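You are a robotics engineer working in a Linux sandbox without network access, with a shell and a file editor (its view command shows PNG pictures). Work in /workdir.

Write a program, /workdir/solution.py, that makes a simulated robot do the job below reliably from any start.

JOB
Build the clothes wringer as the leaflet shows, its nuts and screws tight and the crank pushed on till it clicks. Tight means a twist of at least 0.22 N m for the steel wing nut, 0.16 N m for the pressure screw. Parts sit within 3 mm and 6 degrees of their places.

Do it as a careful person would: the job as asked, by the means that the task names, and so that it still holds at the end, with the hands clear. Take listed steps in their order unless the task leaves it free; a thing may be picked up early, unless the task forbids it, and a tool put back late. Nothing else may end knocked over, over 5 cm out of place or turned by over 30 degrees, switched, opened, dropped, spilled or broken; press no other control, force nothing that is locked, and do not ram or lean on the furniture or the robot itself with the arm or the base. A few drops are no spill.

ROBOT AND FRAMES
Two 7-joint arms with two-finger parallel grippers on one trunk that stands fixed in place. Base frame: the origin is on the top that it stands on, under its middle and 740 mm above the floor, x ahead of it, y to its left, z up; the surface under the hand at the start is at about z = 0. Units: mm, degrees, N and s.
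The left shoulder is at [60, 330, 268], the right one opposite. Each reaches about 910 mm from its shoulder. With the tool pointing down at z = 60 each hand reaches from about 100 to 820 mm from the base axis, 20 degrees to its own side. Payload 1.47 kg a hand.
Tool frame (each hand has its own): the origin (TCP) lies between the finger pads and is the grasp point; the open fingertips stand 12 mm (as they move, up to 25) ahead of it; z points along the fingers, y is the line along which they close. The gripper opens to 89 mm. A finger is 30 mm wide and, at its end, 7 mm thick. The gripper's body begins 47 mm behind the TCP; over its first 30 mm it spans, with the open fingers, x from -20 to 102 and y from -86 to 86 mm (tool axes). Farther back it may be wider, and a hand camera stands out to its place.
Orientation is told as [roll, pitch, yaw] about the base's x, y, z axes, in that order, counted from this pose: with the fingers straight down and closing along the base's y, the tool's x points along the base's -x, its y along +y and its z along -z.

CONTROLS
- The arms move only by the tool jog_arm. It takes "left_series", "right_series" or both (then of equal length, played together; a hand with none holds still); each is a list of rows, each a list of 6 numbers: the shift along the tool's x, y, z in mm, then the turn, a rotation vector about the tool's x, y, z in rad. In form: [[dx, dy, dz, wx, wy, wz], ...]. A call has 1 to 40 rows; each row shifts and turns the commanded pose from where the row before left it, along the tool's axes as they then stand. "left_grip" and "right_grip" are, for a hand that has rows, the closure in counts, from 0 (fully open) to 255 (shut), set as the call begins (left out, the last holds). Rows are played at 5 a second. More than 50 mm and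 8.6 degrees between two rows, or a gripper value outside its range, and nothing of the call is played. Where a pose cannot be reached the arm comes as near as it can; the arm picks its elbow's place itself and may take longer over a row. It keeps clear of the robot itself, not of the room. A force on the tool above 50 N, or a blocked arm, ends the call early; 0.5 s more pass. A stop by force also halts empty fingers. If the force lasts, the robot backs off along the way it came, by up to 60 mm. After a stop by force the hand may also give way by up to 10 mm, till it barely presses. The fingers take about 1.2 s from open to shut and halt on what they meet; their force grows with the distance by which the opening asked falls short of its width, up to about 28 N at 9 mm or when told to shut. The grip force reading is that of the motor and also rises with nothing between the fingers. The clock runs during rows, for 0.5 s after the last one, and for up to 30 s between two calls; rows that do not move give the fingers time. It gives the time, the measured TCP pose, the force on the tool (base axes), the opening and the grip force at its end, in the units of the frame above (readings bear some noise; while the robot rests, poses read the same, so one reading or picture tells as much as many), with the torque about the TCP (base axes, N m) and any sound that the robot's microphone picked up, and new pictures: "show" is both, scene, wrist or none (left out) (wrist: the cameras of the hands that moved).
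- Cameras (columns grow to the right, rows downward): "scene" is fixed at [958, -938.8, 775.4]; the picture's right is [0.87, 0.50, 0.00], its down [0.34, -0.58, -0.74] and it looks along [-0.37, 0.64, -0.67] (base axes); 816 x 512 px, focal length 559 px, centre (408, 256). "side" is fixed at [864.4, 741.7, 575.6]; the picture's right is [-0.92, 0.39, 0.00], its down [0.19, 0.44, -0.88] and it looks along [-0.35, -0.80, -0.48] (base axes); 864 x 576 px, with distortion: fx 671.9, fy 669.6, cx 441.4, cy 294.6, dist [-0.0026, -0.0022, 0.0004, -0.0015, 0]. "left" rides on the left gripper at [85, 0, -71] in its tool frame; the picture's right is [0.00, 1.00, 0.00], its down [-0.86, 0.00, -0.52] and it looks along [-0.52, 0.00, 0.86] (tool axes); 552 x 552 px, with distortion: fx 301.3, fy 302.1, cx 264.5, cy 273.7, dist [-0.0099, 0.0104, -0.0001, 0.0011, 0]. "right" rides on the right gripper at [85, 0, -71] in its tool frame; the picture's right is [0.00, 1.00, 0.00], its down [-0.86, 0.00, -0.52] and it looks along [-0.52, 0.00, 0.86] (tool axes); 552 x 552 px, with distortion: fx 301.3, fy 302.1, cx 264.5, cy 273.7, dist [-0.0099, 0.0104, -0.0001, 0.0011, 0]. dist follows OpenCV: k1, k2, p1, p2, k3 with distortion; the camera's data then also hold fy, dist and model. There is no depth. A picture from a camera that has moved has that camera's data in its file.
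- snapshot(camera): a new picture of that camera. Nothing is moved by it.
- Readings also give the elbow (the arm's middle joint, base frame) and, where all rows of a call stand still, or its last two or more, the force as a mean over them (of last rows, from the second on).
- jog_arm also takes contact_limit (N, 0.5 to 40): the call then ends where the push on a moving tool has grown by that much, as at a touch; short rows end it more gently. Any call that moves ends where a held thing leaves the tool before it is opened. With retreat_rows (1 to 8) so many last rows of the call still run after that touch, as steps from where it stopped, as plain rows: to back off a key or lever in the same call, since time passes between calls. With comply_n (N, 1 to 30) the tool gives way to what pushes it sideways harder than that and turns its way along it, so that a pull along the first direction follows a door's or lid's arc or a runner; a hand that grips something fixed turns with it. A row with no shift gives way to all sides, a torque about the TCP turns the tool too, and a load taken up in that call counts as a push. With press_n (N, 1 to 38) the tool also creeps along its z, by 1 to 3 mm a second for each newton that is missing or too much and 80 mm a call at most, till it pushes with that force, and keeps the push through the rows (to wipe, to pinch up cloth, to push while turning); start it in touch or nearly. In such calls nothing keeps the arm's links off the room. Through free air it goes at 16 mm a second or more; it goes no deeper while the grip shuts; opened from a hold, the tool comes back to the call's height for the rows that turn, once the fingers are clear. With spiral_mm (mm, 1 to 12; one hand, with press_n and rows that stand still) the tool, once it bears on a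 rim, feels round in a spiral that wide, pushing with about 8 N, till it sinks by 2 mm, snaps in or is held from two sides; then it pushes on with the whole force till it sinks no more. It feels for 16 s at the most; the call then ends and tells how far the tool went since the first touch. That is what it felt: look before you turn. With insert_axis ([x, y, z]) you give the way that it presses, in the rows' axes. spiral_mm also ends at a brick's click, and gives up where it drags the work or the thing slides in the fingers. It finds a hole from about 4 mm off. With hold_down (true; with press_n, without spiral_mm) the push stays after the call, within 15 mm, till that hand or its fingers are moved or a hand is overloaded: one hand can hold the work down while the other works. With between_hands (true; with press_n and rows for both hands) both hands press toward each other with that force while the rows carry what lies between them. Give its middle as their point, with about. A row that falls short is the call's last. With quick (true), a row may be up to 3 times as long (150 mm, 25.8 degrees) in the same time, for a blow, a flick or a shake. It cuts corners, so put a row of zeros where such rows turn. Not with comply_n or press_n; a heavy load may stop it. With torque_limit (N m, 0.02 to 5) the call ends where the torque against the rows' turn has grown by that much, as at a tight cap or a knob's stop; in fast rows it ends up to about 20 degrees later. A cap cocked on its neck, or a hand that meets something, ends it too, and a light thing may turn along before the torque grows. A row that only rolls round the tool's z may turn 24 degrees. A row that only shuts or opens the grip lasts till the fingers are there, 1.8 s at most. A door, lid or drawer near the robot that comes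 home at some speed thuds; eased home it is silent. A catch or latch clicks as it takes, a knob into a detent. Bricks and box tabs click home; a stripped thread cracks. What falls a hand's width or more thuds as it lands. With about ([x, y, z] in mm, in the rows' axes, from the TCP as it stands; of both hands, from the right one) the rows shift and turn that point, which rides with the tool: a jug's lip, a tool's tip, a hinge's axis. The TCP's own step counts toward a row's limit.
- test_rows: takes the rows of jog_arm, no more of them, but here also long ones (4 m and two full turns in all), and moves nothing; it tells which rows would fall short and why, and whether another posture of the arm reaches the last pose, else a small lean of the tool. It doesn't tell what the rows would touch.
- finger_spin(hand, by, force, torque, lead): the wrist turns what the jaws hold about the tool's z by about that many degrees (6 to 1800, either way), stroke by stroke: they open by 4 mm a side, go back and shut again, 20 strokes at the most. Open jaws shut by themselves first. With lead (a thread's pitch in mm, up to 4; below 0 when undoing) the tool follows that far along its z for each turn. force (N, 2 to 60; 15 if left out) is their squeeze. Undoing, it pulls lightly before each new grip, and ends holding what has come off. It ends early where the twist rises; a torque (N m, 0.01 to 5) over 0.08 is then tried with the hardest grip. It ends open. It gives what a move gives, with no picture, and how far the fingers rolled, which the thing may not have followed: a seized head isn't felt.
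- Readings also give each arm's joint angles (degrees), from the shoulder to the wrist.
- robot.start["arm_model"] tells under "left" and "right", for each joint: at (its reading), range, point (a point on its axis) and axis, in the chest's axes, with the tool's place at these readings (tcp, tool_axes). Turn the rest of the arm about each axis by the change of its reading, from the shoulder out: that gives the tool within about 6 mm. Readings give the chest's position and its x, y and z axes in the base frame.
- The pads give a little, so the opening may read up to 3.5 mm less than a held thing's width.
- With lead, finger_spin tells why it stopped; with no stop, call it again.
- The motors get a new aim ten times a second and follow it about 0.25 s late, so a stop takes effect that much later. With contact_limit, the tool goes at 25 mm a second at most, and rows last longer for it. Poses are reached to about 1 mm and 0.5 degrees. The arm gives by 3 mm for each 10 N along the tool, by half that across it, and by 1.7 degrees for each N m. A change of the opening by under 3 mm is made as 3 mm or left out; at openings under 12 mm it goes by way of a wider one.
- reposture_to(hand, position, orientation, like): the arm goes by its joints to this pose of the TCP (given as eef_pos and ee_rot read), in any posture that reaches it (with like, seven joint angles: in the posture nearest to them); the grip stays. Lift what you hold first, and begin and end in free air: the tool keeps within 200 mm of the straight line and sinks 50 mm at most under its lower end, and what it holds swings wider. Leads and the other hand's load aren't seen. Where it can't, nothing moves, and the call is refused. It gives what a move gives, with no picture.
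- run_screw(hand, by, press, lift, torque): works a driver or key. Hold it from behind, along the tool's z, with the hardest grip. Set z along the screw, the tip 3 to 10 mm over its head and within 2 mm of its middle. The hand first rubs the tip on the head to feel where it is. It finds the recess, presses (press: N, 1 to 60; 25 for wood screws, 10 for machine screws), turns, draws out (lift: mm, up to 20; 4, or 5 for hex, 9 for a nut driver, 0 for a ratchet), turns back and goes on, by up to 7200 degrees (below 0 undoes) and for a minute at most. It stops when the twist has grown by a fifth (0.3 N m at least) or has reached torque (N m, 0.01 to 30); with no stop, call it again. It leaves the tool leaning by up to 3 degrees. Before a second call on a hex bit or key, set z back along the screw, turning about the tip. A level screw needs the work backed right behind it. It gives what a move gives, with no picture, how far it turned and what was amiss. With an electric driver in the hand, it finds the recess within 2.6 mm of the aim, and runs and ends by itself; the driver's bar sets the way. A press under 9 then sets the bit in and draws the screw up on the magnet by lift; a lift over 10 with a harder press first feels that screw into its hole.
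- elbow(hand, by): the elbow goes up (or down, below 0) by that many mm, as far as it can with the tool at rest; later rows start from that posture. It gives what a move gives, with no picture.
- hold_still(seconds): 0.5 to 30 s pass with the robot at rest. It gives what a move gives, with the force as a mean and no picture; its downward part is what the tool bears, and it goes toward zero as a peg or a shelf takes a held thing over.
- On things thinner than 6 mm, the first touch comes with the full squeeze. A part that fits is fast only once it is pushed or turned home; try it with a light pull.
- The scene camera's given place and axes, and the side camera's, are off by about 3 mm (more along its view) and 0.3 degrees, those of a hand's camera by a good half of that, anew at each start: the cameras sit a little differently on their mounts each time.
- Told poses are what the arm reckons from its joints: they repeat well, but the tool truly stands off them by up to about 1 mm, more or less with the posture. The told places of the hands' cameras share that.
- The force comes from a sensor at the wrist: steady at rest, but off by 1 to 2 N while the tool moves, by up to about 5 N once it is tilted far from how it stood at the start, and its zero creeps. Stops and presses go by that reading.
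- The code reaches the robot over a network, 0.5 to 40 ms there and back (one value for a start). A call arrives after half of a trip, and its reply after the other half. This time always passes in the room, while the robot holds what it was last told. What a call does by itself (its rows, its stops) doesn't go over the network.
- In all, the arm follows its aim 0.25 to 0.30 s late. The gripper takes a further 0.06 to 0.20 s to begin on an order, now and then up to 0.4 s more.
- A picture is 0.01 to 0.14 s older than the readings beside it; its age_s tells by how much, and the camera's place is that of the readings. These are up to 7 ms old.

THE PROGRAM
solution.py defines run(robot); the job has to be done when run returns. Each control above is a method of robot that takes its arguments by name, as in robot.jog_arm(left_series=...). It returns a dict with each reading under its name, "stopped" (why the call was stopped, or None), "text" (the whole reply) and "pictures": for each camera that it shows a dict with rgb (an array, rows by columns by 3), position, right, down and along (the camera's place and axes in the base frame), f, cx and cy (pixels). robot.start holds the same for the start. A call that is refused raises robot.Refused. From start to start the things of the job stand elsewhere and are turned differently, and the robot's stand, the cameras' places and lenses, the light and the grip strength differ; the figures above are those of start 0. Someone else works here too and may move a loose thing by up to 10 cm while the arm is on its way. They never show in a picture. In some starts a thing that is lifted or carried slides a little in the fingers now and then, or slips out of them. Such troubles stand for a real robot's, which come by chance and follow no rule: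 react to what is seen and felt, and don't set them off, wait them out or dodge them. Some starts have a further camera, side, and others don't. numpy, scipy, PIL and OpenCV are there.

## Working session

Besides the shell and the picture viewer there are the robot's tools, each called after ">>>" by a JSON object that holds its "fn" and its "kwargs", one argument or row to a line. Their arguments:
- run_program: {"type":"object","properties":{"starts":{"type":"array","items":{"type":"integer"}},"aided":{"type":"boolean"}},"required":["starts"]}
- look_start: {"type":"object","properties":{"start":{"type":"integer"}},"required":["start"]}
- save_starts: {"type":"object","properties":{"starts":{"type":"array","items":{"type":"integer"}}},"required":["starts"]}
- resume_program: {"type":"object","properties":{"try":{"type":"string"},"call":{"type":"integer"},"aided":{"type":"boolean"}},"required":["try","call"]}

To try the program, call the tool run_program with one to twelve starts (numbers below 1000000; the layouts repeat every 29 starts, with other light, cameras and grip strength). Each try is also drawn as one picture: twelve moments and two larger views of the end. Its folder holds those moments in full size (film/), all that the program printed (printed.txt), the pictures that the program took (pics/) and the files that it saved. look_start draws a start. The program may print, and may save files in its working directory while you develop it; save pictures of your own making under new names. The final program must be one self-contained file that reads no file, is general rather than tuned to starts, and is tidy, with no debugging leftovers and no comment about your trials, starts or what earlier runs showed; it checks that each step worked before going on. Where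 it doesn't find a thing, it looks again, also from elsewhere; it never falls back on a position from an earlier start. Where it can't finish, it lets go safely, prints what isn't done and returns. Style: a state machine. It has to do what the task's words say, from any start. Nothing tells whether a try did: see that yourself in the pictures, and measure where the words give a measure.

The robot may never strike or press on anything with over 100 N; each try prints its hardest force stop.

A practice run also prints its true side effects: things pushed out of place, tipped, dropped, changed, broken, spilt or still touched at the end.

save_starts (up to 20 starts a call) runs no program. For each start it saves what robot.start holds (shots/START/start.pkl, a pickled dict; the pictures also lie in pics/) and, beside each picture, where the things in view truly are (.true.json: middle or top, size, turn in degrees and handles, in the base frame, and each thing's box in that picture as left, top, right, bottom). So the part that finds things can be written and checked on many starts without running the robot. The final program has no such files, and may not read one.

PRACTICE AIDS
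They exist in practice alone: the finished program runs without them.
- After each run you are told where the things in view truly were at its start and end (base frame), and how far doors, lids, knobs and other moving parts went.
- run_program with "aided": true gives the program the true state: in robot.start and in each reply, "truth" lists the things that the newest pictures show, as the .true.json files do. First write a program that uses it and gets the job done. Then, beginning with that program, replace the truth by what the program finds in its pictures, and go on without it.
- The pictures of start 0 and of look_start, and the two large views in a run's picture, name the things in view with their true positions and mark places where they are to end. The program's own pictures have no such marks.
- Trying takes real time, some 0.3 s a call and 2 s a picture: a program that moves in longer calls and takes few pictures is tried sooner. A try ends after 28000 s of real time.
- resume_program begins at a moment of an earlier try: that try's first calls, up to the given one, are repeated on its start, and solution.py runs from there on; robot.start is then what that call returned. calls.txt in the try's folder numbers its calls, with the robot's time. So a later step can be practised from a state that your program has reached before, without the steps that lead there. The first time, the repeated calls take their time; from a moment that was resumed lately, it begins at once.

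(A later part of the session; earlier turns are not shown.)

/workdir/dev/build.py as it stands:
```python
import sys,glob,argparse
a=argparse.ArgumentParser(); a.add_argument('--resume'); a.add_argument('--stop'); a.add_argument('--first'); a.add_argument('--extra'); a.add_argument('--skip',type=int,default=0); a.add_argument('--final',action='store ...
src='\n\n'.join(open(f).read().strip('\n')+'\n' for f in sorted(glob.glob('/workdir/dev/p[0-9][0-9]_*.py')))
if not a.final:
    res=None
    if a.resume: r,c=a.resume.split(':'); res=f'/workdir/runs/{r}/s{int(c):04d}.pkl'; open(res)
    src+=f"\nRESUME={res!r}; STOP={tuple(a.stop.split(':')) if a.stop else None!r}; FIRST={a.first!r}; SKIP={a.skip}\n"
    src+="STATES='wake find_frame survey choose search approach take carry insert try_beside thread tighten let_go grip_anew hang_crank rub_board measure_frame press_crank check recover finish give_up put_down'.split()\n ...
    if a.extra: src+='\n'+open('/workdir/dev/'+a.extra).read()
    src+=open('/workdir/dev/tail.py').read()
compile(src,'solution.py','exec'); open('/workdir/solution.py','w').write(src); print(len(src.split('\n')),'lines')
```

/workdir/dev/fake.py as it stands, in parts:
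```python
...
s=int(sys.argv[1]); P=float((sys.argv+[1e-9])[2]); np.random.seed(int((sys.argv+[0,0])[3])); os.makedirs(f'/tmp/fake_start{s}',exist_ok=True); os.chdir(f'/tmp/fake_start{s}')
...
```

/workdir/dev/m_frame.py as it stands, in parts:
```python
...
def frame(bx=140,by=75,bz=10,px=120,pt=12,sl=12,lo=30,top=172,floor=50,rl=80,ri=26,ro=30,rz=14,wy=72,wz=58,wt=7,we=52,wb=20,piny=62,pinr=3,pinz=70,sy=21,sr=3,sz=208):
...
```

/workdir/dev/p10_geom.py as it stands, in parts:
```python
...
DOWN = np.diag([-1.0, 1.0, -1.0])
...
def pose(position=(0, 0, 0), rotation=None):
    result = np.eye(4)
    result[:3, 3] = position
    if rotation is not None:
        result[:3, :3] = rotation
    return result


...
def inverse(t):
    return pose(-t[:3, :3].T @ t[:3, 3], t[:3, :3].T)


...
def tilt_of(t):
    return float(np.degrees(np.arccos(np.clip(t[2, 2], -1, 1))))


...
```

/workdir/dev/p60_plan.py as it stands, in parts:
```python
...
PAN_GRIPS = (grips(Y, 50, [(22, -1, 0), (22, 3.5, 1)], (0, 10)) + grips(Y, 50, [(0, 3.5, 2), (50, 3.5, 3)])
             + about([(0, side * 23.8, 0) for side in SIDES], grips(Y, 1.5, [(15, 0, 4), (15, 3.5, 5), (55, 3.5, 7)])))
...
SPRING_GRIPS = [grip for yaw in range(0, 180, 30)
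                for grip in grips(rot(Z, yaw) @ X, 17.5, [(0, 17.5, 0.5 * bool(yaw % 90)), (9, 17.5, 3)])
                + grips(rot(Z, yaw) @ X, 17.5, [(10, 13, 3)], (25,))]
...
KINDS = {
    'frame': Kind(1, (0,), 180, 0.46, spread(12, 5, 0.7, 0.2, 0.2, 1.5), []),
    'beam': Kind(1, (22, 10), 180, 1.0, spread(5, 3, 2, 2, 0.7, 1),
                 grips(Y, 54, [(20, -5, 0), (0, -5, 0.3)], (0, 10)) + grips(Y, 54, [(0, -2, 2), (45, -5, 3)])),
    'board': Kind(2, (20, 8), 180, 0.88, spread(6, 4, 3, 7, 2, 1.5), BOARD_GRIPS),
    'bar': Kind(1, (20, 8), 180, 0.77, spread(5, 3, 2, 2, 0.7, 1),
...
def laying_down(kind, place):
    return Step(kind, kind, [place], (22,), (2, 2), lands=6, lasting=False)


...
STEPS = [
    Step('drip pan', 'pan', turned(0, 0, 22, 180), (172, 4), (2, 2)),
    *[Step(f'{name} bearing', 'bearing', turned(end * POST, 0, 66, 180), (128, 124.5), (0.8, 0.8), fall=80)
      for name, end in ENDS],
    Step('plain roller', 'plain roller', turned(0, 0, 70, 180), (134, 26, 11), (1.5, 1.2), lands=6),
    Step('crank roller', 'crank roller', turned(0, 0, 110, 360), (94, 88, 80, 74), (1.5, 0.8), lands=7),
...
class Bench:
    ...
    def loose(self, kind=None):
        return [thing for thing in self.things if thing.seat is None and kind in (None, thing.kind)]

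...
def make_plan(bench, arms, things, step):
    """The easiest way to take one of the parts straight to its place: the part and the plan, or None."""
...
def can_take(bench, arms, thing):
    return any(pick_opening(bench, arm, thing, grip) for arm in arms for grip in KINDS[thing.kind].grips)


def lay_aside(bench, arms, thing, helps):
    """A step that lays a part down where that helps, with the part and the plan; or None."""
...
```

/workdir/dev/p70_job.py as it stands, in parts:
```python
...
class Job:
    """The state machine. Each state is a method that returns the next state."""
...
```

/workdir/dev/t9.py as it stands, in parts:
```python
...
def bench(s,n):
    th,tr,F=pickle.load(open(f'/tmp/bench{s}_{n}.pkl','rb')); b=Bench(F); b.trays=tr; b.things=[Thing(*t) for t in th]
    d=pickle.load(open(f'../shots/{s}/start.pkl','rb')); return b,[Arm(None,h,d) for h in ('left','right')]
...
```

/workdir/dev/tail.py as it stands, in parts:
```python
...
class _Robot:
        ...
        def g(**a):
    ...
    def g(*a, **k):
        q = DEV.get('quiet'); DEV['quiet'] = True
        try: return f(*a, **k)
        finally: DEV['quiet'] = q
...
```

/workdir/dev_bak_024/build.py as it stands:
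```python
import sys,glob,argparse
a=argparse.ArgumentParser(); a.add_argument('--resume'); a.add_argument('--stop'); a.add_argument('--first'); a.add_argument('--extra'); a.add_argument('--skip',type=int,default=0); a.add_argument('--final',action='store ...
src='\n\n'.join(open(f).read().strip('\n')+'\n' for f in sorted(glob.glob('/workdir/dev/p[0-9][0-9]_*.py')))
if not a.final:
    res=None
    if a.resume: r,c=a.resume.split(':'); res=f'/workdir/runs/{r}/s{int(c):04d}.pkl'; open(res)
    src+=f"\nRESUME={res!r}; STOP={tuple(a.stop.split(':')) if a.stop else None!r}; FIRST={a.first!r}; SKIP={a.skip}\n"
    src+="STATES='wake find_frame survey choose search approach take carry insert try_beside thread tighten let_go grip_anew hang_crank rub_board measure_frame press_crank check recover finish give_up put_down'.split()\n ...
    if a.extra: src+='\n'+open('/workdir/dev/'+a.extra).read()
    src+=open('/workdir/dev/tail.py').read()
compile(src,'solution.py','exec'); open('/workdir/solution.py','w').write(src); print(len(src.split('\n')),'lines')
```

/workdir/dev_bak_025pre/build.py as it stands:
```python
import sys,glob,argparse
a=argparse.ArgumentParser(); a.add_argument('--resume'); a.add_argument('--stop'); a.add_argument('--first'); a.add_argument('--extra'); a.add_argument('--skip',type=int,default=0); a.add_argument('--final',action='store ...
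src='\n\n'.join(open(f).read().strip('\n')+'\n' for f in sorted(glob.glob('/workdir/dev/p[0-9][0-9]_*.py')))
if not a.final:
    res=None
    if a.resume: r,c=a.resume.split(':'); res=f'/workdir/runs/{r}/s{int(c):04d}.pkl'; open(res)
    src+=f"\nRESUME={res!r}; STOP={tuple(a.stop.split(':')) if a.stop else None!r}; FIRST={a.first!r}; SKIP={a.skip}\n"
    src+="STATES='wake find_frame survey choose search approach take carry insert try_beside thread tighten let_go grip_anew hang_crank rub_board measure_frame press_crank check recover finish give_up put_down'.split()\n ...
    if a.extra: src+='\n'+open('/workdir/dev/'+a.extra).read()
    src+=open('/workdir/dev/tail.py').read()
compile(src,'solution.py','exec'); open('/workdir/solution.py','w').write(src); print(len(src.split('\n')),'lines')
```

```bash
cd /workdir/runs; for d in 024_start*; do echo $d $(tail -1 $d/log.txt) $(stat -c %y $d/log.txt | cut -c12-19); done; cat /tmp/mc0.txt; cat ../dev/why.py; cat ../dev/lg.sh
```

```text
024_start30 END ('finish', None) calls 789 t 1583.5 real 10037 10:37:00
024_start31 END ('finish', None) calls 711 t 1481.7 real 9704 10:29:18
024_start35 END ('finish', None) calls 723 t 1460.0 real 9319 10:23:53
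024_start37 END ('finish', 'drip pan') calls 75 t 229.1 real 978 08:03:50
024_start39 END ('finish', None) calls 770 t 1538.1 real 9982 10:33:56
024_start42 END ('finish', None) calls 651 t 1402.8 real 9142 10:20:53
024_start44 END ('finish', 'drip pan') calls 66 t 189.7 real 820 08:03:23
024_start47 END ('finish', None) calls 790 t 1572.2 real 9946 10:35:39
024_start48 END ('finish', None) calls 745 t 1605.0 real 10202 10:39:41
024_start54 END ('finish', None) calls 662 t 1430.0 real 8945 10:17:35
024_start55 END ('finish', None) calls 730 t 1513.7 real 9920 10:34:02
024_start56 END ('finish', None) calls 663 t 1409.1 real 9003 10:17:39
Traceback (most recent call last):
  File "/workdir/dev/t74.py", line 21, in <module>
    build_to(j,name); st=j.todo[0]; f=make_plan(b,j.arms,b.loose(st.kind),st); th=f[0] if f else b.loose(st.kind)[0]; home=th.pose
    ~~~~~~~~^^^^^^^^
  File "/workdir/dev/lay.py", line 16, in build_to
    while j.todo[0].name!=name:
          ~~~~~~^^^
IndexError: list index out of range
from lay import *
import collections
def why(j,th,st):
    b=j.bench; c=collections.Counter()
    for arm in j.arms:
        for g in KINDS[th.kind].grips:
            tool=th.pose@g.pose; h=hand_shape(int(max(13,g.width+6))); ch=arm.chain; hv=hover(arm,tool)
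            if pick_opening(b,arm,th,g): r='OK' + ('' if any(release_height(b,arm,th,g,goal,st) is not None for goal in st.goals) else '-nogoal')
            elif ch.stretch(tool)>.965: r='far'
            elif not 15<ch.winding(tool)<345: r='wind'
            elif ch.solve(tool) is None or ch.solve(hv) is None: r='solve'
            elif not b.reachable(arm,tool) or not b.reachable(arm,hv): r='links'
            else:
                way=[tool,tool@pose((0,0,-30)),shifted(tool@pose((0,0,-30)),Z*35),hv]
                r='+'.join(sorted({k for at in way for k,s in [('tray',b.tray_solids()),('frame',[(FRAME,b.frame)])]+[(o.kind,[(o.shape,o.pose)]) for o in b.things if o is not th] if clearance(h,at,s)<1.2})) or 'room'
            c[arm.side[0]+':'+r]+=1
    return dict(c)
#!/bin/bash
# lg.sh RUN FROM TO [all]
awk -v a=$2 -v b=$3 '/^\[[0-9]+ t=/{n=substr($1,2)+0} n>=a && n<=b' /workdir/runs/$1/log.txt | grep -vE "CONTACT${4:+|^    fit}" | sed -E 's/ r=[0-9]+//; s/  +/ /g; s/want \[[^]]*\]//; s/np.float64//; s/array//g; s/\[ /[/g; s/ \]/]/g' | cut -c1-170
```

```bash
cd /workdir/dev; (timeout 1200 python t74.py 0 4 "drip pan,right bearing,right spring,left spring" 2 > /tmp/mc0.txt 2>&1 &) ; timeout 560 python t74.py 1 4 "drip pan,plain roller,pressure bar,top beam" 2 > /tmp/mc1.txt 2>&1; cat /tmp/mc0.txt /tmp/mc1.txt | cut -c1-260
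```

```text
('pan', 'slide') {'direct': 14}
('pan', 'drop') {'direct': 14}
('plain roller', 'drop') {'direct': 14}
('bar', 'slide') {'direct': 12, 'none': 2}
('bar', 'drop') {'direct': 14}
('beam', 'slide') {'direct': 14}
('beam', 'drop') {'direct': 13, 'none': 1}
max t 4.731253147125244
(9, 'pressure bar', 'slide', [18.0, -83.0], 0, {'l:links': 2, 'l:tray': 28, 'l:room': 6, 'r:tray': 30, 'r:room': 6})
(9, 'pressure bar', 'slide', [25.0, -86.0], 0, {'l:tray': 28, 'l:room': 6, 'l:links': 2, 'r:tray': 30, 'r:room': 6})
(18, 'top beam', 'drop', [0.0, 14.0], -1, {'l:board': 21, 'l:solve': 3, 'r:board': 22, 'r:far': 2})
```

```bash
cd /workdir/dev; cat > x2.py <<'EOF'
import os
START = int(os.getcwd().split('start')[-1].split('_')[0]) if 'start' in os.getcwd() else 0
T_MAX = 700
LAY = {4: ['pan', 'plain roller', 'plain roller'], 8: ['spring', 'spring', 'bar', 'bar', 'bearing', 'bearing'], 1: ['spring', 'spring', 'bar', 'bar']}.get(START, [])
def EXTRA(job):
    job.todo = [s for s in STEPS if s.kind == 'pan']
    if START in (2, 6, 4): KINDS['pan'].grips = [g for g in PAN_GRIPS if g.width < 2 and (START != 6 or g.cost > 4.9)]
    KINDS['spring'].grips = [g for g in SPRING_GRIPS if tilt_of(g.pose @ pose(rotation=DOWN)) > 10]
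_rp = resting_places
def resting_places(bench, kind):
    ps = _rp(bench, kind)
    return [p for p in ps if np.linalg.norm(p[:2, 3] - (bench.frame[:2, 3] - (167, 200))) < 60] if LAY or HOOK.get('on') else ps
HOOK = {}
_choose = Job.choose
def _ch(s):
    HOOK['on'] = True
    while LAY and s.frame_known:
        kind = LAY.pop(0); s.thing = s.plan = s.way = None; s.placed = False
        things = sorted(s.bench.loose(kind), key=lambda t: t.pose[0, 3])
        for t in things[:1] if HOOK.get('kind') == kind else things:
            home = HOOK.get('home') if HOOK.get('kind') == kind else None
            if home is not None:
                step = laying_down(kind, inverse(s.bench.frame) @ home); f = make_plan(s.bench, s.arms, [t], step); f = f and (step, *f)
            else: f = lay_aside(s.bench, s.arms, t, lambda: can_take(s.bench, s.arms, t))
            if f:
                HOOK.update(kind=kind, home=t.pose); s.step, s.thing, s.plan = f; print('FORCED', kind, (s.bench.frame @ s.plan.goal)[:3, 3]); return s.approach
        print('FORCED none for', kind)
    HOOK['on'] = False
    return _choose(s)
Job.choose = _ch
EOF
python build.py --extra x2.py; python fake.py 1 | tail -3; grep -E "FORCED|Setback|Error" /tmp/fake_start1/log.txt; cat /tmp/mc0.txt | cut -c1-260
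```

```text
2292 lines
END ('finish', None) calls 108 t 164.89999999999924 real 34
FORCED spring [ 296. -376.    0.]
FORCED spring [ 603.6  -167.12    4.  ]
FORCED bar [ 296. -376.    6.]
FORCED bar [524.39 113.5   20.  ]
```

>>> {"fn": "run_program", "kwargs": {
  "starts": [37,44,2,6,4,8],
  "aided": true
}}

```text
start 37: the program ran to its end; ended at 156 s after 55 calls; force stops 0; side effects: none; picture: runs/025_start37/film.png
truly, at the start (base frame, mm): wringer frame middle [441.0, -11.0, 104.0], turned 87.0 degrees; drip pan middle [520.0, 204.0, 14.0], turned -179.0 degrees; plain roller middle [530.0, -228.0, 24.0], turned 95.0 degrees; crank roller middle [536.0, -300.0, 24.0], turned 95.0 degrees; brass bearing middle [656.0, -359.0, 14.0], turned 95.0 degrees; saddle block middle [501.0, -372.0, 18.0], turned 95.0 degrees; coil spring middle [607.0, -10.0, 16.0], turned 91.0 degrees; feed board middle [512.0, -464.0, 22.0], turned -14.0 degrees; brass bearing middle [581.0, -365.0, 14.0], turned 95.0 degrees; saddle block middle [427.0, -378.0, 18.0], turned 95.0 degrees; coil spring middle [667.0, -9.0, 16.0], turned 91.0 degrees; feed board middle [516.0, 415.0, 20.0], turned -179.0 degrees; pressure bar middle [519.0, 273.0, 20.0], turned -179.0 degrees; top beam middle [517.0, 342.0, 22.0], turned -179.0 degrees; steel wing nut middle [669.0, -121.0, 14.0], turned 91.0 degrees; pressure screw middle [611.0, -122.0, 29.0], turned 91.0 degrees
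truly, at the end (base frame, mm): wringer frame middle [441.0, -11.0, 104.0], turned 87.0 degrees; drip pan middle [440.0, -12.0, 22.0], turned 87.0 degrees; plain roller middle [530.0, -228.0, 24.0], turned 95.0 degrees; crank roller middle [536.0, -300.0, 24.0], turned 95.0 degrees; brass bearing middle [656.0, -359.0, 14.0], turned 95.0 degrees; saddle block middle [501.0, -372.0, 18.0], turned 95.0 degrees; coil spring middle [607.0, -10.0, 16.0], turned 91.0 degrees; feed board middle [512.0, -464.0, 22.0], turned -14.0 degrees; brass bearing middle [581.0, -365.0, 14.0], turned 95.0 degrees; saddle block middle [427.0, -378.0, 18.0], turned 95.0 degrees; coil spring middle [667.0, -9.0, 16.0], turned 91.0 degrees; feed board middle [516.0, 415.0, 20.0], turned -179.0 degrees; pressure bar middle [519.0, 273.0, 20.0], turned -179.0 degrees; top beam middle [517.0, 342.0, 22.0], turned -179.0 degrees; steel wing nut middle [669.0, -121.0, 14.0], turned 91.0 degrees; pressure screw middle [611.0, -122.0, 29.0], turned 91.0 degrees
END ('finish', None) calls 55 t 155.8 real 521

start 44: the program ran to its end; ended at 147 s after 51 calls; force stops 0; side effects: none; picture: runs/025_start44/film.png
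truly, at the start (base frame, mm): wringer frame middle [458.0, -202.0, 104.0], turned -82.0 degrees; drip pan middle [525.0, 4.0, 14.0], turned 180.0 degrees; plain roller middle [490.0, -444.0, 24.0], turned 100.0 degrees; crank roller middle [502.0, -515.0, 24.0], turned 100.0 degrees; brass bearing middle [627.0, -564.0, 14.0], turned 100.0 degrees; saddle block middle [474.0, -589.0, 18.0], turned 100.0 degrees; coil spring middle [610.0, -204.0, 16.0], turned 90.0 degrees; feed board middle [524.0, -647.0, 20.0], turned -170.0 degrees; brass bearing middle [553.0, -576.0, 14.0], turned 100.0 degrees; saddle block middle [400.0, -602.0, 18.0], turned 100.0 degrees; coil spring middle [670.0, -205.0, 16.0], turned 90.0 degrees; feed board middle [480.0, 226.0, 22.0], turned 0.0 degrees; pressure bar middle [525.0, 73.0, 20.0], turned 180.0 degrees; top beam middle [525.0, 142.0, 22.0], turned 180.0 degrees; steel wing nut middle [670.0, -317.0, 14.0], turned 90.0 degrees; pressure screw middle [612.0, -317.0, 29.0], turned 90.0 degrees
truly, at the end (base frame, mm): wringer frame middle [458.0, -202.0, 104.0], turned -82.0 degrees; drip pan middle [459.0, -202.0, 22.0], turned -82.0 degrees; plain roller middle [490.0, -444.0, 24.0], turned 100.0 degrees; crank roller middle [502.0, -515.0, 24.0], turned 100.0 degrees; brass bearing middle [627.0, -564.0, 14.0], turned 100.0 degrees; saddle block middle [474.0, -589.0, 18.0], turned 100.0 degrees; coil spring middle [610.0, -204.0, 16.0], turned 90.0 degrees; feed board middle [524.0, -647.0, 20.0], turned -170.0 degrees; brass bearing middle [553.0, -576.0, 14.0], turned 100.0 degrees; saddle block middle [400.0, -602.0, 18.0], turned 100.0 degrees; coil spring middle [670.0, -205.0, 16.0], turned 90.0 degrees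; feed board middle [480.0, 226.0, 22.0], turned 0.0 degrees; pressure bar middle [525.0, 73.0, 20.0], turned 180.0 degrees; top beam middle [525.0, 142.0, 22.0], turned 180.0 degrees; steel wing nut middle [670.0, -317.0, 14.0], turned 90.0 degrees; pressure screw middle [612.0, -317.0, 29.0], turned 90.0 degrees
END ('finish', None) calls 51 t 146.8 real 495

start 2: the program ran to its end; ended at 147 s after 51 calls; force stops 0; side effects: none; picture: runs/025_start2/film.png
truly, at the start (base frame, mm): wringer frame middle [447.0, -210.0, 104.0], turned 91.0 degrees; drip pan middle [527.0, 15.0, 14.0], turned -175.0 degrees; plain roller middle [536.0, -424.0, 24.0], turned 86.0 degrees; crank roller middle [531.0, -496.0, 24.0], turned 86.0 degrees; brass bearing middle [642.0, -572.0, 14.0], turned 86.0 degrees; saddle block middle [487.0, -561.0, 18.0], turned 86.0 degrees; coil spring middle [594.0, -204.0, 16.0], turned 92.0 degrees; feed board middle [523.0, -629.0, 20.0], turned 176.0 degrees; brass bearing middle [567.0, -567.0, 14.0], turned 86.0 degrees; saddle block middle [394.0, -546.0, 18.0], turned -164.0 degrees; coil spring middle [654.0, -201.0, 16.0], turned 92.0 degrees; feed board middle [507.0, 225.0, 20.0], turned -175.0 degrees; pressure bar middle [521.0, 84.0, 20.0], turned -175.0 degrees; top beam middle [514.0, 153.0, 22.0], turned -175.0 degrees; steel wing nut middle [658.0, -313.0, 14.0], turned 92.0 degrees; pressure screw middle [600.0, -315.0, 29.0], turned 92.0 degrees
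truly, at the end (base frame, mm): wringer frame middle [447.0, -210.0, 104.0], turned 91.0 degrees; drip pan middle [448.0, -211.0, 22.0], turned -89.0 degrees; plain roller middle [536.0, -424.0, 24.0], turned 86.0 degrees; crank roller middle [531.0, -496.0, 24.0], turned 86.0 degrees; brass bearing middle [642.0, -572.0, 14.0], turned 86.0 degrees; saddle block middle [487.0, -561.0, 18.0], turned 86.0 degrees; coil spring middle [594.0, -204.0, 16.0], turned 92.0 degrees; feed board middle [523.0, -629.0, 20.0], turned 176.0 degrees; brass bearing middle [567.0, -567.0, 14.0], turned 86.0 degrees; saddle block middle [394.0, -546.0, 18.0], turned -164.0 degrees; coil spring middle [654.0, -201.0, 16.0], turned 92.0 degrees; feed board middle [507.0, 225.0, 20.0], turned -175.0 degrees; pressure bar middle [521.0, 84.0, 20.0], turned -175.0 degrees; top beam middle [514.0, 153.0, 22.0], turned -175.0 degrees; steel wing nut middle [658.0, -313.0, 14.0], turned 92.0 degrees; pressure screw middle [600.0, -315.0, 29.0], turned 92.0 degrees
END ('finish', None) calls 51 t 147.0 real 476

start 6: the program ran to its end; ended at 146 s after 53 calls; force stops 0; side effects: none; picture: runs/025_start6/film.png
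truly, at the start (base frame, mm): wringer frame middle [450.0, -214.0, 104.0], turned 81.0 degrees; drip pan middle [551.0, 12.0, 14.0], turned -176.0 degrees; plain roller middle [516.0, -434.0, 24.0], turned 93.0 degrees; crank roller middle [519.0, -506.0, 24.0], turned 93.0 degrees; brass bearing middle [638.0, -569.0, 14.0], turned 93.0 degrees; saddle block middle [483.0, -576.0, 18.0], turned 93.0 degrees; coil spring middle [612.0, -206.0, 16.0], turned 86.0 degrees; feed board middle [526.0, -639.0, 20.0], turned -177.0 degrees; brass bearing middle [563.0, -572.0, 14.0], turned 93.0 degrees; saddle block middle [408.0, -580.0, 18.0], turned 93.0 degrees; coil spring middle [672.0, -210.0, 16.0], turned 86.0 degrees; feed board middle [484.0, 245.0, 22.0], turned 168.0 degrees; pressure bar middle [546.0, 81.0, 20.0], turned -176.0 degrees; top beam middle [542.0, 150.0, 22.0], turned -176.0 degrees; steel wing nut middle [664.0, -322.0, 14.0], turned 86.0 degrees; pressure screw middle [606.0, -318.0, 29.0], turned 86.0 degrees
truly, at the end (base frame, mm): wringer frame middle [450.0, -214.0, 104.0], turned 81.0 degrees; drip pan middle [450.0, -212.0, 22.0], turned -98.0 degrees; plain roller middle [516.0, -434.0, 24.0], turned 93.0 degrees; crank roller middle [519.0, -506.0, 24.0], turned 93.0 degrees; brass bearing middle [638.0, -569.0, 14.0], turned 93.0 degrees; saddle block middle [483.0, -576.0, 18.0], turned 93.0 degrees; coil spring middle [612.0, -206.0, 16.0], turned 86.0 degrees; feed board middle [526.0, -639.0, 20.0], turned -177.0 degrees; brass bearing middle [563.0, -572.0, 14.0], turned 93.0 degrees; saddle block middle [408.0, -580.0, 18.0], turned 93.0 degrees; coil spring middle [672.0, -210.0, 16.0], turned 86.0 degrees; feed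 board middle [484.0, 245.0, 22.0], turned 168.0 degrees; pressure bar middle [546.0, 81.0, 20.0], turned -176.0 degrees; top beam middle [542.0, 150.0, 22.0], turned -176.0 degrees; steel wing nut middle [664.0, -322.0, 14.0], turned 86.0 degrees; pressure screw middle [606.0, -318.0, 29.0], turned 86.0 degrees
END ('finish', None) calls 53 t 146.3 real 495

start 4: the program ran to its end; ended at 239 s after 83 calls; force stops 0; side effects: none; picture: runs/025_start4/film.png
truly, at the start (base frame, mm): wringer frame middle [466.0, -228.0, 104.0], turned 91.0 degrees; drip pan middle [523.0, 7.0, 14.0], turned 177.0 degrees; plain roller middle [518.0, -434.0, 24.0], turned 94.0 degrees; crank roller middle [523.0, -506.0, 24.0], turned 94.0 degrees; brass bearing middle [660.0, -559.0, 14.0], turned -118.0 degrees; saddle block middle [488.0, -577.0, 18.0], turned 94.0 degrees; coil spring middle [600.0, -208.0, 16.0], turned 90.0 degrees; feed board middle [533.0, -639.0, 20.0], turned -176.0 degrees; brass bearing middle [568.0, -572.0, 14.0], turned 94.0 degrees; saddle block middle [414.0, -583.0, 18.0], turned 94.0 degrees; coil spring middle [660.0, -208.0, 16.0], turned 90.0 degrees; feed board middle [533.0, 217.0, 20.0], turned 177.0 degrees; pressure bar middle [526.0, 76.0, 20.0], turned 177.0 degrees; top beam middle [529.0, 145.0, 22.0], turned 177.0 degrees; steel wing nut middle [660.0, -320.0, 14.0], turned 90.0 degrees; pressure screw middle [602.0, -320.0, 29.0], turned 90.0 degrees
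truly, at the end (base frame, mm): wringer frame middle [466.0, -228.0, 104.0], turned 91.0 degrees; drip pan middle [317.0, -428.0, 10.0], turned 91.0 degrees; plain roller middle [518.0, -434.0, 24.0], turned 94.0 degrees; crank roller middle [523.0, -506.0, 24.0], turned 94.0 degrees; brass bearing middle [660.0, -559.0, 14.0], turned -118.0 degrees; saddle block middle [488.0, -577.0, 18.0], turned 94.0 degrees; coil spring middle [600.0, -208.0, 16.0], turned 90.0 degrees; feed board middle [533.0, -639.0, 20.0], turned -176.0 degrees; brass bearing middle [568.0, -572.0, 14.0], turned 94.0 degrees; saddle block middle [414.0, -583.0, 18.0], turned 94.0 degrees; coil spring middle [660.0, -208.0, 16.0], turned 90.0 degrees; feed board middle [533.0, 217.0, 20.0], turned 177.0 degrees; pressure bar middle [526.0, 76.0, 20.0], turned 177.0 degrees; top beam middle [529.0, 145.0, 22.0], turned 177.0 degrees; steel wing nut middle [660.0, -320.0, 14.0], turned 90.0 degrees; pressure screw middle [602.0, -320.0, 29.0], turned 90.0 degrees
END ('finish', 'drip pan') calls 83 t 239.0 real 755

start 8: the program ran to its end; ended at 337 s after 163 calls; force stops 0; side effects: none; picture: runs/025_start8/film.png
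truly, at the start (base frame, mm): wringer frame middle [441.0, -11.0, 104.0], turned 87.0 degrees; drip pan middle [520.0, 204.0, 14.0], turned -179.0 degrees; plain roller middle [530.0, -228.0, 24.0], turned 95.0 degrees; crank roller middle [536.0, -300.0, 24.0], turned 95.0 degrees; brass bearing middle [656.0, -359.0, 14.0], turned 95.0 degrees; saddle block middle [501.0, -372.0, 18.0], turned 95.0 degrees; coil spring middle [607.0, -10.0, 16.0], turned 91.0 degrees; feed board middle [512.0, -464.0, 22.0], turned -14.0 degrees; brass bearing middle [581.0, -365.0, 14.0], turned 95.0 degrees; saddle block middle [427.0, -378.0, 18.0], turned 95.0 degrees; coil spring middle [667.0, -9.0, 16.0], turned 91.0 degrees; feed board middle [516.0, 415.0, 20.0], turned -179.0 degrees; pressure bar middle [519.0, 273.0, 20.0], turned -179.0 degrees; top beam middle [517.0, 342.0, 22.0], turned -179.0 degrees; steel wing nut middle [669.0, -121.0, 14.0], turned 91.0 degrees; pressure screw middle [611.0, -122.0, 29.0], turned 91.0 degrees
truly, at the end (base frame, mm): wringer frame middle [441.0, -11.0, 104.0], turned 87.0 degrees; drip pan middle [442.0, -9.0, 22.0], turned 87.0 degrees; plain roller middle [530.0, -228.0, 24.0], turned 95.0 degrees; crank roller middle [536.0, -300.0, 24.0], turned 95.0 degrees; brass bearing middle [656.0, -359.0, 14.0], turned 95.0 degrees; saddle block middle [501.0, -372.0, 18.0], turned 95.0 degrees; coil spring middle [622.0, -12.0, 12.0], turned 110.0 degrees; feed board middle [512.0, -464.0, 22.0], turned -14.0 degrees; brass bearing middle [583.0, -365.0, 14.0], turned 94.0 degrees; saddle block middle [427.0, -378.0, 18.0], turned 95.0 degrees; coil spring middle [672.0, -10.0, 16.0], turned 83.0 degrees; feed board middle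 [516.0, 415.0, 20.0], turned -179.0 degrees; pressure bar middle [520.0, 273.0, 20.0], turned -179.0 degrees; top beam middle [517.0, 342.0, 22.0], turned -179.0 degrees; steel wing nut middle [669.0, -121.0, 14.0], turned 91.0 degrees; pressure screw middle [611.0, -122.0, 29.0], turned 91.0 degrees
END ('finish', None) calls 163 t 337.1 real 1170
```

```bash
cd /workdir/dev; cat /tmp/mc0.txt | cut -c1-260; for s in 37 44 2 6; do echo == $s; ./lg.sh 025_start$s 20 999 x | grep -E "^\[|Setback|#|TRUTH|INSPECT" ; done
```

```text
('pan', 'slide') {'direct': 12}
('pan', 'drop') {'direct': 12}
('bearing', 'slide') {'direct': 9, 'N': 3, 'NS': 2}
('bearing', 'drop') {'direct': 14}
('spring', 'slide') {'direct': 27, 'none': 1}
('spring', 'drop') {'direct': 28}
max t 11.455489873886108
(12, 'right spring', 'slide', [-5.0, -80.0], 0, {'l:far': 84, 'r:screw': 65, 'r:screw+tray': 5, 'r:crank roller+screw+tray': 1, 'r:wind': 7, 'r:solve': 2, 'r:links': 4})
== 37
[26 t=84] choose: drip pan 
[26 t=84] approach: drip pan ('left', ([-22. , 0. , 26.08]), (1.0), 64.0, 0.0, True, 0)
 TRUTH pan in frame [219. -68. 14.] yaw -179.0 tilt 0 minus mine [0.4 -0.3 -0.2] frame err [-0.1 0.3] 87.1
[31 t=104] take: drip pan 
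[34 t=110] carry: drip pan (50.2, ([0.3 , -0.4 , -1.4 , 0.06, 0.06, 0.]))
[42 t=123] insert: drip pan 
[48 t=141] let_go: drip pan 
[50 t=144] check: drip pan 
 INSPECT drip pan like 0.87 [-0.11 0.23 -0.09 -0.62 -1.24 -0.6]
 TRUTH pan in frame [-0.7 1.1 22.] yaw 87.0 tilt 0 minus mine [-1.1 -0.7 0.] frame err [-0.1 0.3] 87.1
[54 t=152] choose: None 
[54 t=152] finish: None 
== 44
[27 t=83] choose: drip pan 
[27 t=83] approach: drip pan ('right', ([-22. , 0. , 26.08]), (1.0), 64.0, 0.0, True, 0)
 TRUTH pan in frame [194.7 -92.9 13.9] yaw 180.0 tilt 0 minus mine [0.7 -1.9 0.] frame err [-0.9 -0.7] 97.7
[31 t=102] take: drip pan 
[34 t=108] carry: drip pan (49.9, ([0. , 0. , -1. , 0. , 0.02, -0.01]))
[42 t=120] insert: drip pan 
[46 t=135] let_go: drip pan 
[48 t=139] check: drip pan 
 INSPECT drip pan like 1.10 [0.51 0.96 -1.44 -0.85 -0.46 -0.26]
 TRUTH pan in frame [-0.7 -0. 22.] yaw -82.0 tilt 0 minus mine [0.1 -0.7 0.] frame err [-0.9 -0.7] 97.7
[50 t=143] choose: None 
[50 t=143] finish: None 
== 2
[27 t=84] choose: drip pan 
[27 t=84] approach: drip pan ('right', ([-15. , 23.8 , 24.34]), (4.0), 15.5, 0.0, True, 0)
 TRUTH pan in frame [224.7 -83.2 14.1] yaw -175.0 tilt 0 minus mine [1.7 -1.8 -0.1] frame err [0.8 0.6] 90.6
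[31 t=102] take: drip pan 
[34 t=108] carry: drip pan (2.7, ([0. , -0.1 , -1.1 , 0.03, 0.02, 0.01]))
[42 t=121] insert: drip pan 
[46 t=136] let_go: drip pan 
[48 t=139] check: drip pan 
 INSPECT drip pan like 1.15 [-0.46 0.7 -0.77 -1.01 0.66 0.41]
 TRUTH pan in frame [-0.5 -1.8 22.] yaw -89.0 tilt 0 minus mine [1.8 -0.4 -0.] frame err [0.8 0.6] 90.6
[50 t=143] choose: None 
[50 t=143] finish: None 
== 6
[27 t=83] choose: drip pan 
[27 t=83] approach: drip pan ('right', ([-15. , 23.8 , 27.84]), (5.0), 15.5, 0.0, True, 0)
 TRUTH pan in frame [237.7 -64. 13.7] yaw -176.0 tilt 0 minus mine [-0.5 -2.4 -0.1] frame err [-1.2 -1.] 81.1
[31 t=100] take: drip pan 
[34 t=106] carry: drip pan (2.7, ([0.1 , 0.2 , -1. , -0.01, 0.05, 0.]))
[42 t=118] insert: drip pan 
[46 t=133] let_go: drip pan 
[48 t=136] check: drip pan 
 INSPECT drip pan like 1.05 [0.99 0.2 0.27 0.37 -1.05 -0.81]
 TRUTH pan in frame [0.8 1.3 21.9] yaw -98.0 tilt 0 minus mine [-1.2 1. -0.1] frame err [-1.2 -1.] 81.1
[50 t=140] choose: None 
[50 t=140] finish: None 
```

```bash
cd /workdir/dev; for s in 4 8; do echo == $s; ./lg.sh 025_start$s 20 999 x | grep -E "^\[|Setback|#|TRUTH|INSPECT|FORCED|No |took" ; done
```

```text
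== 4
[27 t=83] choose: drip pan 
FORCED pan [315.48 -427.13 10.]
[27 t=83] approach: drip pan ('right', ([55. , -23.8 , 27.84]), (7.0), 15.5, 0.0, False, 0)
 TRUTH pan in frame [233.4 -60.4 14.] yaw 177.0 tilt 0 minus mine [0.1 0.7 -0.2] frame err [0.5 -0.9] 90.7
[31 t=100] take: drip pan 
[34 t=106] carry: drip pan (2.8, ([-0.3 , 0.2 , -1.4 , -0.01, 0.03, 0.]))
[41 t=118] insert: drip pan 
[46 t=126] let_go: drip pan 
[48 t=129] choose: drip pan 
FORCED none for plain roller
FORCED none for plain roller
[48 t=129] search: drip pan 
 took in [('pan', 0.98, [315.0, -426.0, 10.0])] missing []
[51 t=138] choose: drip pan 
[51 t=138] search: drip pan 
 took in [('pan', (0.66), [442.0, -434.0, 14.0])] missing []
[53 t=143] choose: drip pan 
[53 t=143] search: drip pan 
 took in [] missing ['pan']
[55 t=147] choose: drip pan 
[55 t=147] search: drip pan 
 took in [] missing ['pan']
[57 t=152] choose: drip pan 
[57 t=152] search: drip pan 
 took in [] missing ['pan']
[59 t=158] choose: drip pan 
[59 t=158] search: drip pan 
 took in [] missing ['pan']
[62 t=167] choose: drip pan 
[62 t=167] search: drip pan 
 took in [] missing ['pan']
[65 t=175] choose: drip pan 
[65 t=175] search: drip pan 
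 took in [('pan', 0.74, [466.0, -507.0, 14.0])] missing []
[68 t=181] choose: drip pan 
[68 t=181] search: drip pan 
 took in [('pan', 0.67, [314.0, -428.0, 14.0])] missing []
[70 t=187] choose: drip pan 
[70 t=187] search: drip pan 
 took in [] missing ['pan']
[72 t=192] choose: drip pan 
[72 t=192] search: drip pan 
 took in [] missing ['pan']
[74 t=200] choose: drip pan 
[74 t=200] search: drip pan 
 took in [] missing ['pan', 'spring']
[76 t=211] choose: drip pan 
[76 t=211] search: drip pan 
 took in [] missing ['pan', 'spring']
[79 t=222] choose: drip pan 
[79 t=222] search: drip pan 
 took in [] missing ['pan', 'spring']
[82 t=231] choose: drip pan 
[82 t=231] search: drip pan 
No pan is to be found that can be taken.
[82 t=231] finish: drip pan 
== 8
[26 t=83] choose: drip pan 
FORCED spring [292.21 -210.81 0.]
[26 t=83] approach: drip pan ('left', ([0. , 20.55, 42.17]), (5.1), 31.5, 0.0, False, 0)
 TRUTH spring in frame [9.1 -164.6 15.6] yaw 91.0 tilt 0 minus mine [-1.3 0.7 12.] frame err [-1.2 -0.2] 87.1
[31 t=104] take: drip pan 
Setback: the fingers shut to 0.0 mm on the spring
[33 t=108] recover: drip pan 
[37 t=114] search: drip pan 
 took in [] missing ['spring']
[39 t=118] choose: drip pan 
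FORCED spring [611.1 -10.05 4.]
[39 t=118] approach: drip pan ('right', ([-20.55, 0. , 42.17]), (5.1), 31.5, 0.0, False, 0)
 TRUTH spring in frame [13.1 -224.4 15.6] yaw 91.0 tilt 0 minus mine [-1.4 0.5 12.] frame err [-1.2 -0.2] 87.1
[44 t=130] take: drip pan 
Setback: the fingers shut to 0.0 mm on the spring
[46 t=134] recover: drip pan 
[50 t=140] search: drip pan 
 took in [('spring', 1.12, [673.0, -10.0, 4.0])] missing ['spring']
[52 t=142] choose: drip pan 
FORCED bar [292.21 -210.81 6.]
[52 t=142] approach: drip pan ('left', ([0. , 0. , 21.51]), 1.5, 46.0, 0.0, False, 0)
 TRUTH bar in frame [287.3 -62.5 19.9] yaw -179.0 tilt 0 minus mine [-0.2 -0.1 0.1] frame err [-1.2 -0.2] 87.1
[57 t=154] take: drip pan 
[60 t=161] carry: drip pan (31.9, ([-0.3 , -0.1 , -4.3 , 0.03, -0.04, -0.01]))
 #61 jog_arm stopped in row 6 (left hand): the held thing left the tool; the commanded pose is now the measured one ['heard: thud']
Setback: the left arm did not arrive: stopped in row 6 (left hand): the held thing left the tool; the commanded pose is now the measured one
[61 t=162] recover: drip pan 
[63 t=165] search: drip pan 
 took in [('bar', 1.06, [519.0, 271.0, 20.0])] missing ['spring']
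[65 t=169] choose: drip pan 
FORCED bar [518.82 273.06 19.98]
[65 t=169] approach: drip pan ('left', ([0. , 0. , 18.51]), 0.3, 46.0, 0.0, False, 0)
 TRUTH bar in frame [285.3 -61.6 19.9] yaw -179.0 tilt 0 minus mine [-0.6 0.2 0.2] frame err [-1.2 -0.2] 87.1
[69 t=178] take: drip pan 
[72 t=184] carry: drip pan (31.9, ([-0.2 , 0.1 , -4.4 , 0.01, -0.02, -0.01]))
[79 t=192] insert: drip pan 
[83 t=199] let_go: drip pan 
[85 t=202] choose: drip pan 
FORCED bearing [292.21 -210.81 10.]
[85 t=202] approach: drip pan ('right', ([0. , -15. , 25.45]), (0.6), 47.0, 0.0, False, 0)
 TRUTH bearing in frame [-346.8 -156.4 13.6] yaw 95.0 tilt 0 minus mine [-1.2 0.4 -0.1] frame err [-1.2 -0.2] 87.1
[90 t=211] take: drip pan 
[93 t=217] carry: drip pan (32.9, ([-0.3 , -0.1 , -1.2 , 0.02, -0.07, 0.]))
[102 t=229] insert: drip pan 
[106 t=236] let_go: drip pan 
[108 t=240] choose: drip pan 
FORCED bearing [583.1 -365.82 13.99]
[108 t=240] approach: drip pan ('right', ([0. , -15. , 25.45]), (0.6), 47.0, 0.0, False, 0)
 TRUTH bearing in frame [-206.5 140. 10.1] yaw 90.0 tilt 0 minus mine [-1.2 0.4 0.] frame err [-1.2 -0.2] 87.1
[112 t=243] take: drip pan 
[115 t=249] carry: drip pan (33.2, ([-0.4 , 0.2 , -1.1 , -0.02, -0.08, 0.]))
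[122 t=260] insert: drip pan 
[126 t=266] let_go: drip pan 
[128 t=269] choose: drip pan 
[128 t=269] approach: drip pan ('left', ([-22. , 0. , 26.08]), (1.0), 64.0, 0.0, True, 0)
 TRUTH pan in frame [218.5 -66.9 13.9] yaw -179.0 tilt 0 minus mine [-0.3 0. -0.2] frame err [-1.2 -0.2] 87.1
[135 t=280] take: drip pan 
[138 t=287] carry: drip pan (49.9, ([-0.3 , -0.1 , -1.4 , 0.02, -0.02, 0.]))
[146 t=300] insert: drip pan 
[151 t=315] try_beside: drip pan 
[155 t=320] insert: drip pan 
[158 t=324] let_go: drip pan 
[160 t=328] check: drip pan 
 INSPECT drip pan like 0.86 [-0.3 -0.99 -0.25 0.8 0.71 -0.27]
 TRUTH pan in frame [1.8 0.3 21.9] yaw 87.0 tilt 0 minus mine [-0.2 1.8 -0.1] frame err [-1.2 -0.2] 87.1
[162 t=334] choose: None 
[162 t=334] finish: None 
```

```bash
cd /workdir/dev; cat t75.py; python t75.py 2>&1 | tail -50 | cut -c1-220; cat lay.py st.py lib.py
```

```text
import re,glob,collections
n=0
for f in sorted(glob.glob('/workdir/runs/0[012]*_start*/log.txt')):
    L=open(f).read().split('\n'); st=''; takes=collections.Counter()
    for i,l in enumerate(L):
        m=re.match(r'\[(\d+) t=(\d+).*?\] (\w+): (.*?) (\(|$)',l)
        if m: st=(m.group(1),m.group(3),m.group(4))
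        if l.startswith('   #') and 'left the tool' in l: print(f[14:25],st,re.search(r'row \d+',l).group(0),'thud' in l, next((re.sub(r'np.float64','',x)[:110] for x in L[i:i+12] if 'took in' in x),''))
        if l.startswith('Setback') and ('no longer' in l or 'slid' in l): print('      ',f[14:25],st,l[9:])
       016_start2/ ('384', 'try_beside', 'right wing nut') the right wing nut has slid in the fingers
       016_start2/ ('427', 'try_beside', 'right wing nut') the right wing nut has slid in the fingers
016_start2/ ('429', 'recover', 'right wing nut') row 3 False     took in [] missing ['nut']
016_start23 ('59', 'carry', 'right bearing') row 5 False     took in [('bearing', 1.11, [555.0, -508.0, 14.0])] missing []
       016_start23 ('472', 'try_beside', 'right pressure screw') the right pressure screw has slid in the fingers
016_start23 ('905', 'take', 'near feed board') row 1 False     took in [('board', 1.17, [541.0, 269.0, 23.0])] missing []
016_start23 ('930', 'take', 'near feed board') row 1 False     took in [('board', 1.01, [515.0, -610.0, 23.0])] missing []
016_start23 ('943', 'take', 'near feed board') row 2 False     took in [('board', 1.16, [545.0, 279.0, 23.0])] missing []
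016_start23 ('955', 'take', 'near feed board') row 1 False     took in [('board', 1.19, [546.0, 284.0, 23.0])] missing []
016_start23 ('1001', 'take', 'far feed board') row 2 False     took in [('board', 0.94, [520.0, -580.0, 24.0])] missing []
016_start23 ('1013', 'take', 'far feed board') row 2 False     took in [('board', 0.91, [524.0, -601.0, 24.0])] missing []
       016_start26 ('54', 'try_beside', 'drip pan') the drip pan has slid in the fingers
016_start26 ('606', 'take', 'near feed board') row 1 False     took in [('board', 1.1, [479.0, -671.0, 17.0])] missing []
016_start26 ('666', 'take', 'far feed board') row 1 False     took in [('board', 1.15, [530.0, 239.0, 20.0])] missing []
       016_start3/ ('186', 'approach', 'left saddle') the saddle is no longer where it was
016_start3/ ('691', 'carry', 'far feed board') row 4 False     took in [('board', 1.13, [541.0, -628.0, 20.0])] missing []
016_start3/ ('714', 'take', 'far feed board') row 4 False     took in [('board', 1.14, [541.0, -632.0, 20.0])] missing []
       016_start4/ ('519', 'try_beside', 'left pressure screw') the left pressure screw has slid in the fingers
016_start4/ ('622', 'carry', 'far feed board') row 17 False     took in [('board', 1.19, [528.0, -632.0, 21.0])] missing []
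016_start4/ ('639', 'recover', 'far feed board') row 1 False     took in [('board', 1.21, [535.0, -634.0, 21.0])] missing []
016_start5/ ('686', 'take', 'near feed board') row 2 False     took in [('board', 1.16, [522.0, 212.0, 22.0])] missing []
016_start7/ ('59', 'carry', 'right bearing') row 7 False     took in [('bearing', 1.14, [573.0, -453.0, 14.0])] missing []
016_start7/ ('320', 'take', 'right wing nut') row 4 False     took in [('nut', 1.38, [663.0, -217.0, 4.0])] missing []
       016_start9/ ('498', 'try_beside', 'left pressure screw') the left pressure screw has slid in the fingers
       016_start9/ ('549', 'try_beside', 'left pressure screw') the left pressure screw has slid in the fingers
016_start9/ ('760', 'take', 'near feed board') row 1 False     took in [('board', 1.17, [536.0, 198.0, 22.0])] missing []
       018_start26 ('128', 'carry', 'near feed board') the frame is no longer where it was
       019_start12 ('50', 'approach', 'right bearing') the bearing is no longer where it was
019_start12 ('651', 'take', 'near feed board') row 4 False     took in [('board', 1.19, [530.0, 222.0, 20.0])] missing []
019_start12 ('686', 'take', 'far feed board') row 4 False     took in [('board', 1.05, [467.0, -661.0, 22.0])] missing []
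       019_start18 ('71', 'approach', 'left bearing') the bearing is no longer where it was
       019_start19 ('79', 'approach', 'left bearing') the bearing is no longer where it was
       019_start20 ('214', 'try_beside', 'crank roller') the crank roller has slid in the fingers
019_start20 ('745', 'take', 'far feed board') row 4 False     took in [('board', 0.6, [610.0, -617.0, 25.0])] missing []
019_start20 ('748', 'recover', 'far feed board') row 1 False     took in [('board', 0.6, [610.0, -617.0, 25.0])] missing []
       019_start21 ('59', 'try_beside', 'drip pan') the drip pan has slid in the fingers
       019_start24 ('163', 'approach', 'right saddle') the saddle is no longer where it was
021_start26 ('126', 'take', 'near feed board') row 4 False     took in [('board', 1.19, [527.0, 229.0, 22.0])] missing []
021_start26 ('160', 'carry', 'far feed board') row 4 False     took in [('board', 1.07, [476.0, -662.0, 21.0])] missing []
021_start3/ ('84', 'carry', 'far feed board') row 5 False     took in [('board', 1.13, [543.0, -624.0, 20.0])] missing []
       024_start31 ('244', 'approach', 'left spring') the spring is no longer where it was
       024_start35 ('295', 'try_beside', 'top beam') the top beam has slid in the fingers
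024_start37 ('34', 'carry', 'drip pan') row 9 True     took in [('pan', 1.04, [513.0, 199.0, 14.0])] missing []
       024_start37 ('57', 'approach', 'drip pan') the pan is no longer where it was
       024_start44 ('27', 'approach', 'drip pan') the pan is no longer where it was
024_start48 ('266', 'carry', 'top beam') row 4 False     took in [('beam', 0.97, [524.0, 142.0, 22.0])] missing []
024_start48 ('278', 'take', 'top beam') row 4 False     took in [('beam', 1.07, [524.0, 142.0, 22.0])] missing []
024_start48 ('317', 'carry', 'right wing nut') row 1 False     took in [('nut', 1.4, [660.0, -320.0, 4.0])] missing []
024_start48 ('460', 'take', 'right pressure screw') row 4 False     took in [('screw', 1.59, [607.0, -254.0, 4.0])] missing []
025_start8/ ('60', 'carry', 'drip pan') row 6 True     took in [('bar', 1.06, [519.0, 271.0, 20.0])] missing ['spring']
from st import *
import re
def layouts():
    out={}
    for r in sorted(glob.glob('/workdir/runs/01[6-9]_start*')+glob.glob('/workdir/runs/02[1-9]_start*')):
        r=os.path.basename(r); s=int(r.split('start')[1])%29
        try: L=open(f'/workdir/runs/{r}/log.txt').read()
        except: continue
        m=re.findall(r'\[(\d+) t=\d+ r=\d+\] choose',L)
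        if m and L.startswith('[0 '): out[s]=(r,int(m[0]))
    return dict(sorted(out.items()))
def fresh(r,n):
    j=state(r,n); b=j.bench; b.failed=[]; b.things=[t for t in b.things if t.seat is None]; j.todo=list(STEPS); j.setbacks=0; return j
def build_to(j,name):
    b=j.bench
    while j.todo[0].name!=name:
        st=j.todo.pop(0); th=b.loose(st.kind)[0]
        th.seat=flat(0,np.sign(st.goals[0][1,3])*53,78,0) if st.kind=='board' else st.goals[0]
    b.set_frame(b.frame)
def desc(p): return f"{p.arm.side[0]} g{p.grip.pose[:3,3].round()} lean{180-tilt_of(p.grip.pose):.0f} c{p.grip.cost:.1f} op{p.opening:.0f} tip{tilt_of(p.goal):.0f} rel{p.release}"
from lib import *
def _unplain(o,m):
    if isinstance(o, dict) and '__view' in o: return view(m['run'],int(o['__view'][-8:-4])) if os.path.exists(f"/workdir/runs/{m['run']}/v{o['__view'][-8:-4]}.pkl") else None
    if isinstance(o, dict) and '__cls' in o:
        if id(o) not in m:
            x = object.__new__(globals()[o['__cls']]); m[id(o)] = x
            vars(x).update({k: _unplain(v,m) for k, v in o.items() if k != '__cls'})
        return m[id(o)]
    if isinstance(o, dict): return {k: _unplain(v,m) for k, v in o.items()}
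    if isinstance(o, (list, tuple)): return type(o)(_unplain(v,m) for v in o)
    return o
def state(run,n):
    raw=pickle.load(open(f'/workdir/runs/{run}/s{n:04d}.pkl','rb')); d=_unplain(raw,{'run':run})
    class R: start=d['readings']; Refused=KeyError
    job=Job(R)
    for k, v in d['job'].items():
        if isinstance(v, tuple) and v and isinstance(v[0], str) and v[0] in ('Plan', 'Way'):
            o = object.__new__(globals()[v[0]]); vars(o).update(v[2], arm=getattr(job, v[1])); v = o
        setattr(job, k, v)
    job.todo = [s for s in STEPS if s.name in d['todo']]
    for a in job.arms:
        vars(a).update(d['arms'][a.side]); a.load = a.load and (SHAPES[a.load[0]], a.load[1])
    return job
import glob,pickle,time,os
for _f in sorted(glob.glob('/workdir/dev/p[0-9][0-9]_*.py')): exec(compile(open(_f).read(),_f,'exec'))
from tools import montage
def mk(shot,mount=np.eye(4)): return View(shot['pic'],shot['read'][shot['cam']+'_grip_width'],mount,np.eye(4))
def draw(v,items,scale=2,margin=None,others=()):
    im=cv2.resize(v.rgb.clip(0,255).astype(np.uint8),None,fx=scale,fy=scale,interpolation=cv2.INTER_CUBIC); al=[]
    for k,(sh,T) in enumerate(items):
        P,_=v.edges(sh,T,others); uv=v.project(apply(T,P)); al.append(uv)
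        for u in uv: cv2.circle(im,tuple(((u+.5)*scale*8-4).round().astype(int)),8,[(255,0,255),(0,255,255),(255,255,0)][k%3],-1,cv2.LINE_AA,3)
    al=np.vstack(al) if al else []
    if len(al) and margin is not None:
        a=np.maximum((al.min(0)-margin)*scale,0).astype(int); b=((al.max(0)+margin)*scale).astype(int); im=im[a[1]:b[1],a[0]:b[0]]
    return im
np.set_printoptions(precision=2,suppress=True,linewidth=160)
def view(run,no):
    d=pickle.load(open(f'/workdir/runs/{run}/v{no:04d}.pkl','rb')); return View(d['pic'],d['opening'],d['mount'],d.get('shift',np.eye(4)))
def fits(run): return pickle.load(open(f'/workdir/runs/{run}/fits.pkl','rb'))
def shown(run,no,scale=2,margin=None,plain=False):
    v=view(run,no); im=cv2.resize(v.rgb.clip(0,255).astype(np.uint8),None,fx=scale,fy=scale,interpolation=cv2.INTER_CUBIC); al=[]
    for k,f in enumerate([f for f in fits(run) if f['no']==no and f['kind'] in SHAPES]):
        P,_=v.edges(SHAPES[f['kind']],f['where'],[(SHAPES[a],b) for a,b in f['others'] if a in SHAPES]); uv=v.project(apply(f['where'],P))
        if f['kind']!='frame' or not al: al.append(uv)
        if not plain:
          for u in uv: cv2.circle(im,tuple(((u+.5)*scale*8-4).round().astype(int)),8,[(255,0,255),(0,255,255),(255,255,0)][k%3],-1,cv2.LINE_AA,3)
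    al=np.vstack(al) if al else []
    if len(al) and margin is not None:
        a=np.maximum((al.min(0)-margin)*scale,0).astype(int); b=((al.max(0)+margin)*scale).astype(int); im=im[a[1]:b[1],a[0]:b[0]]
    cv2.putText(im,f'{run[4:]} {no}',(3,14),0,.5,(255,255,0),1)
    return im
```

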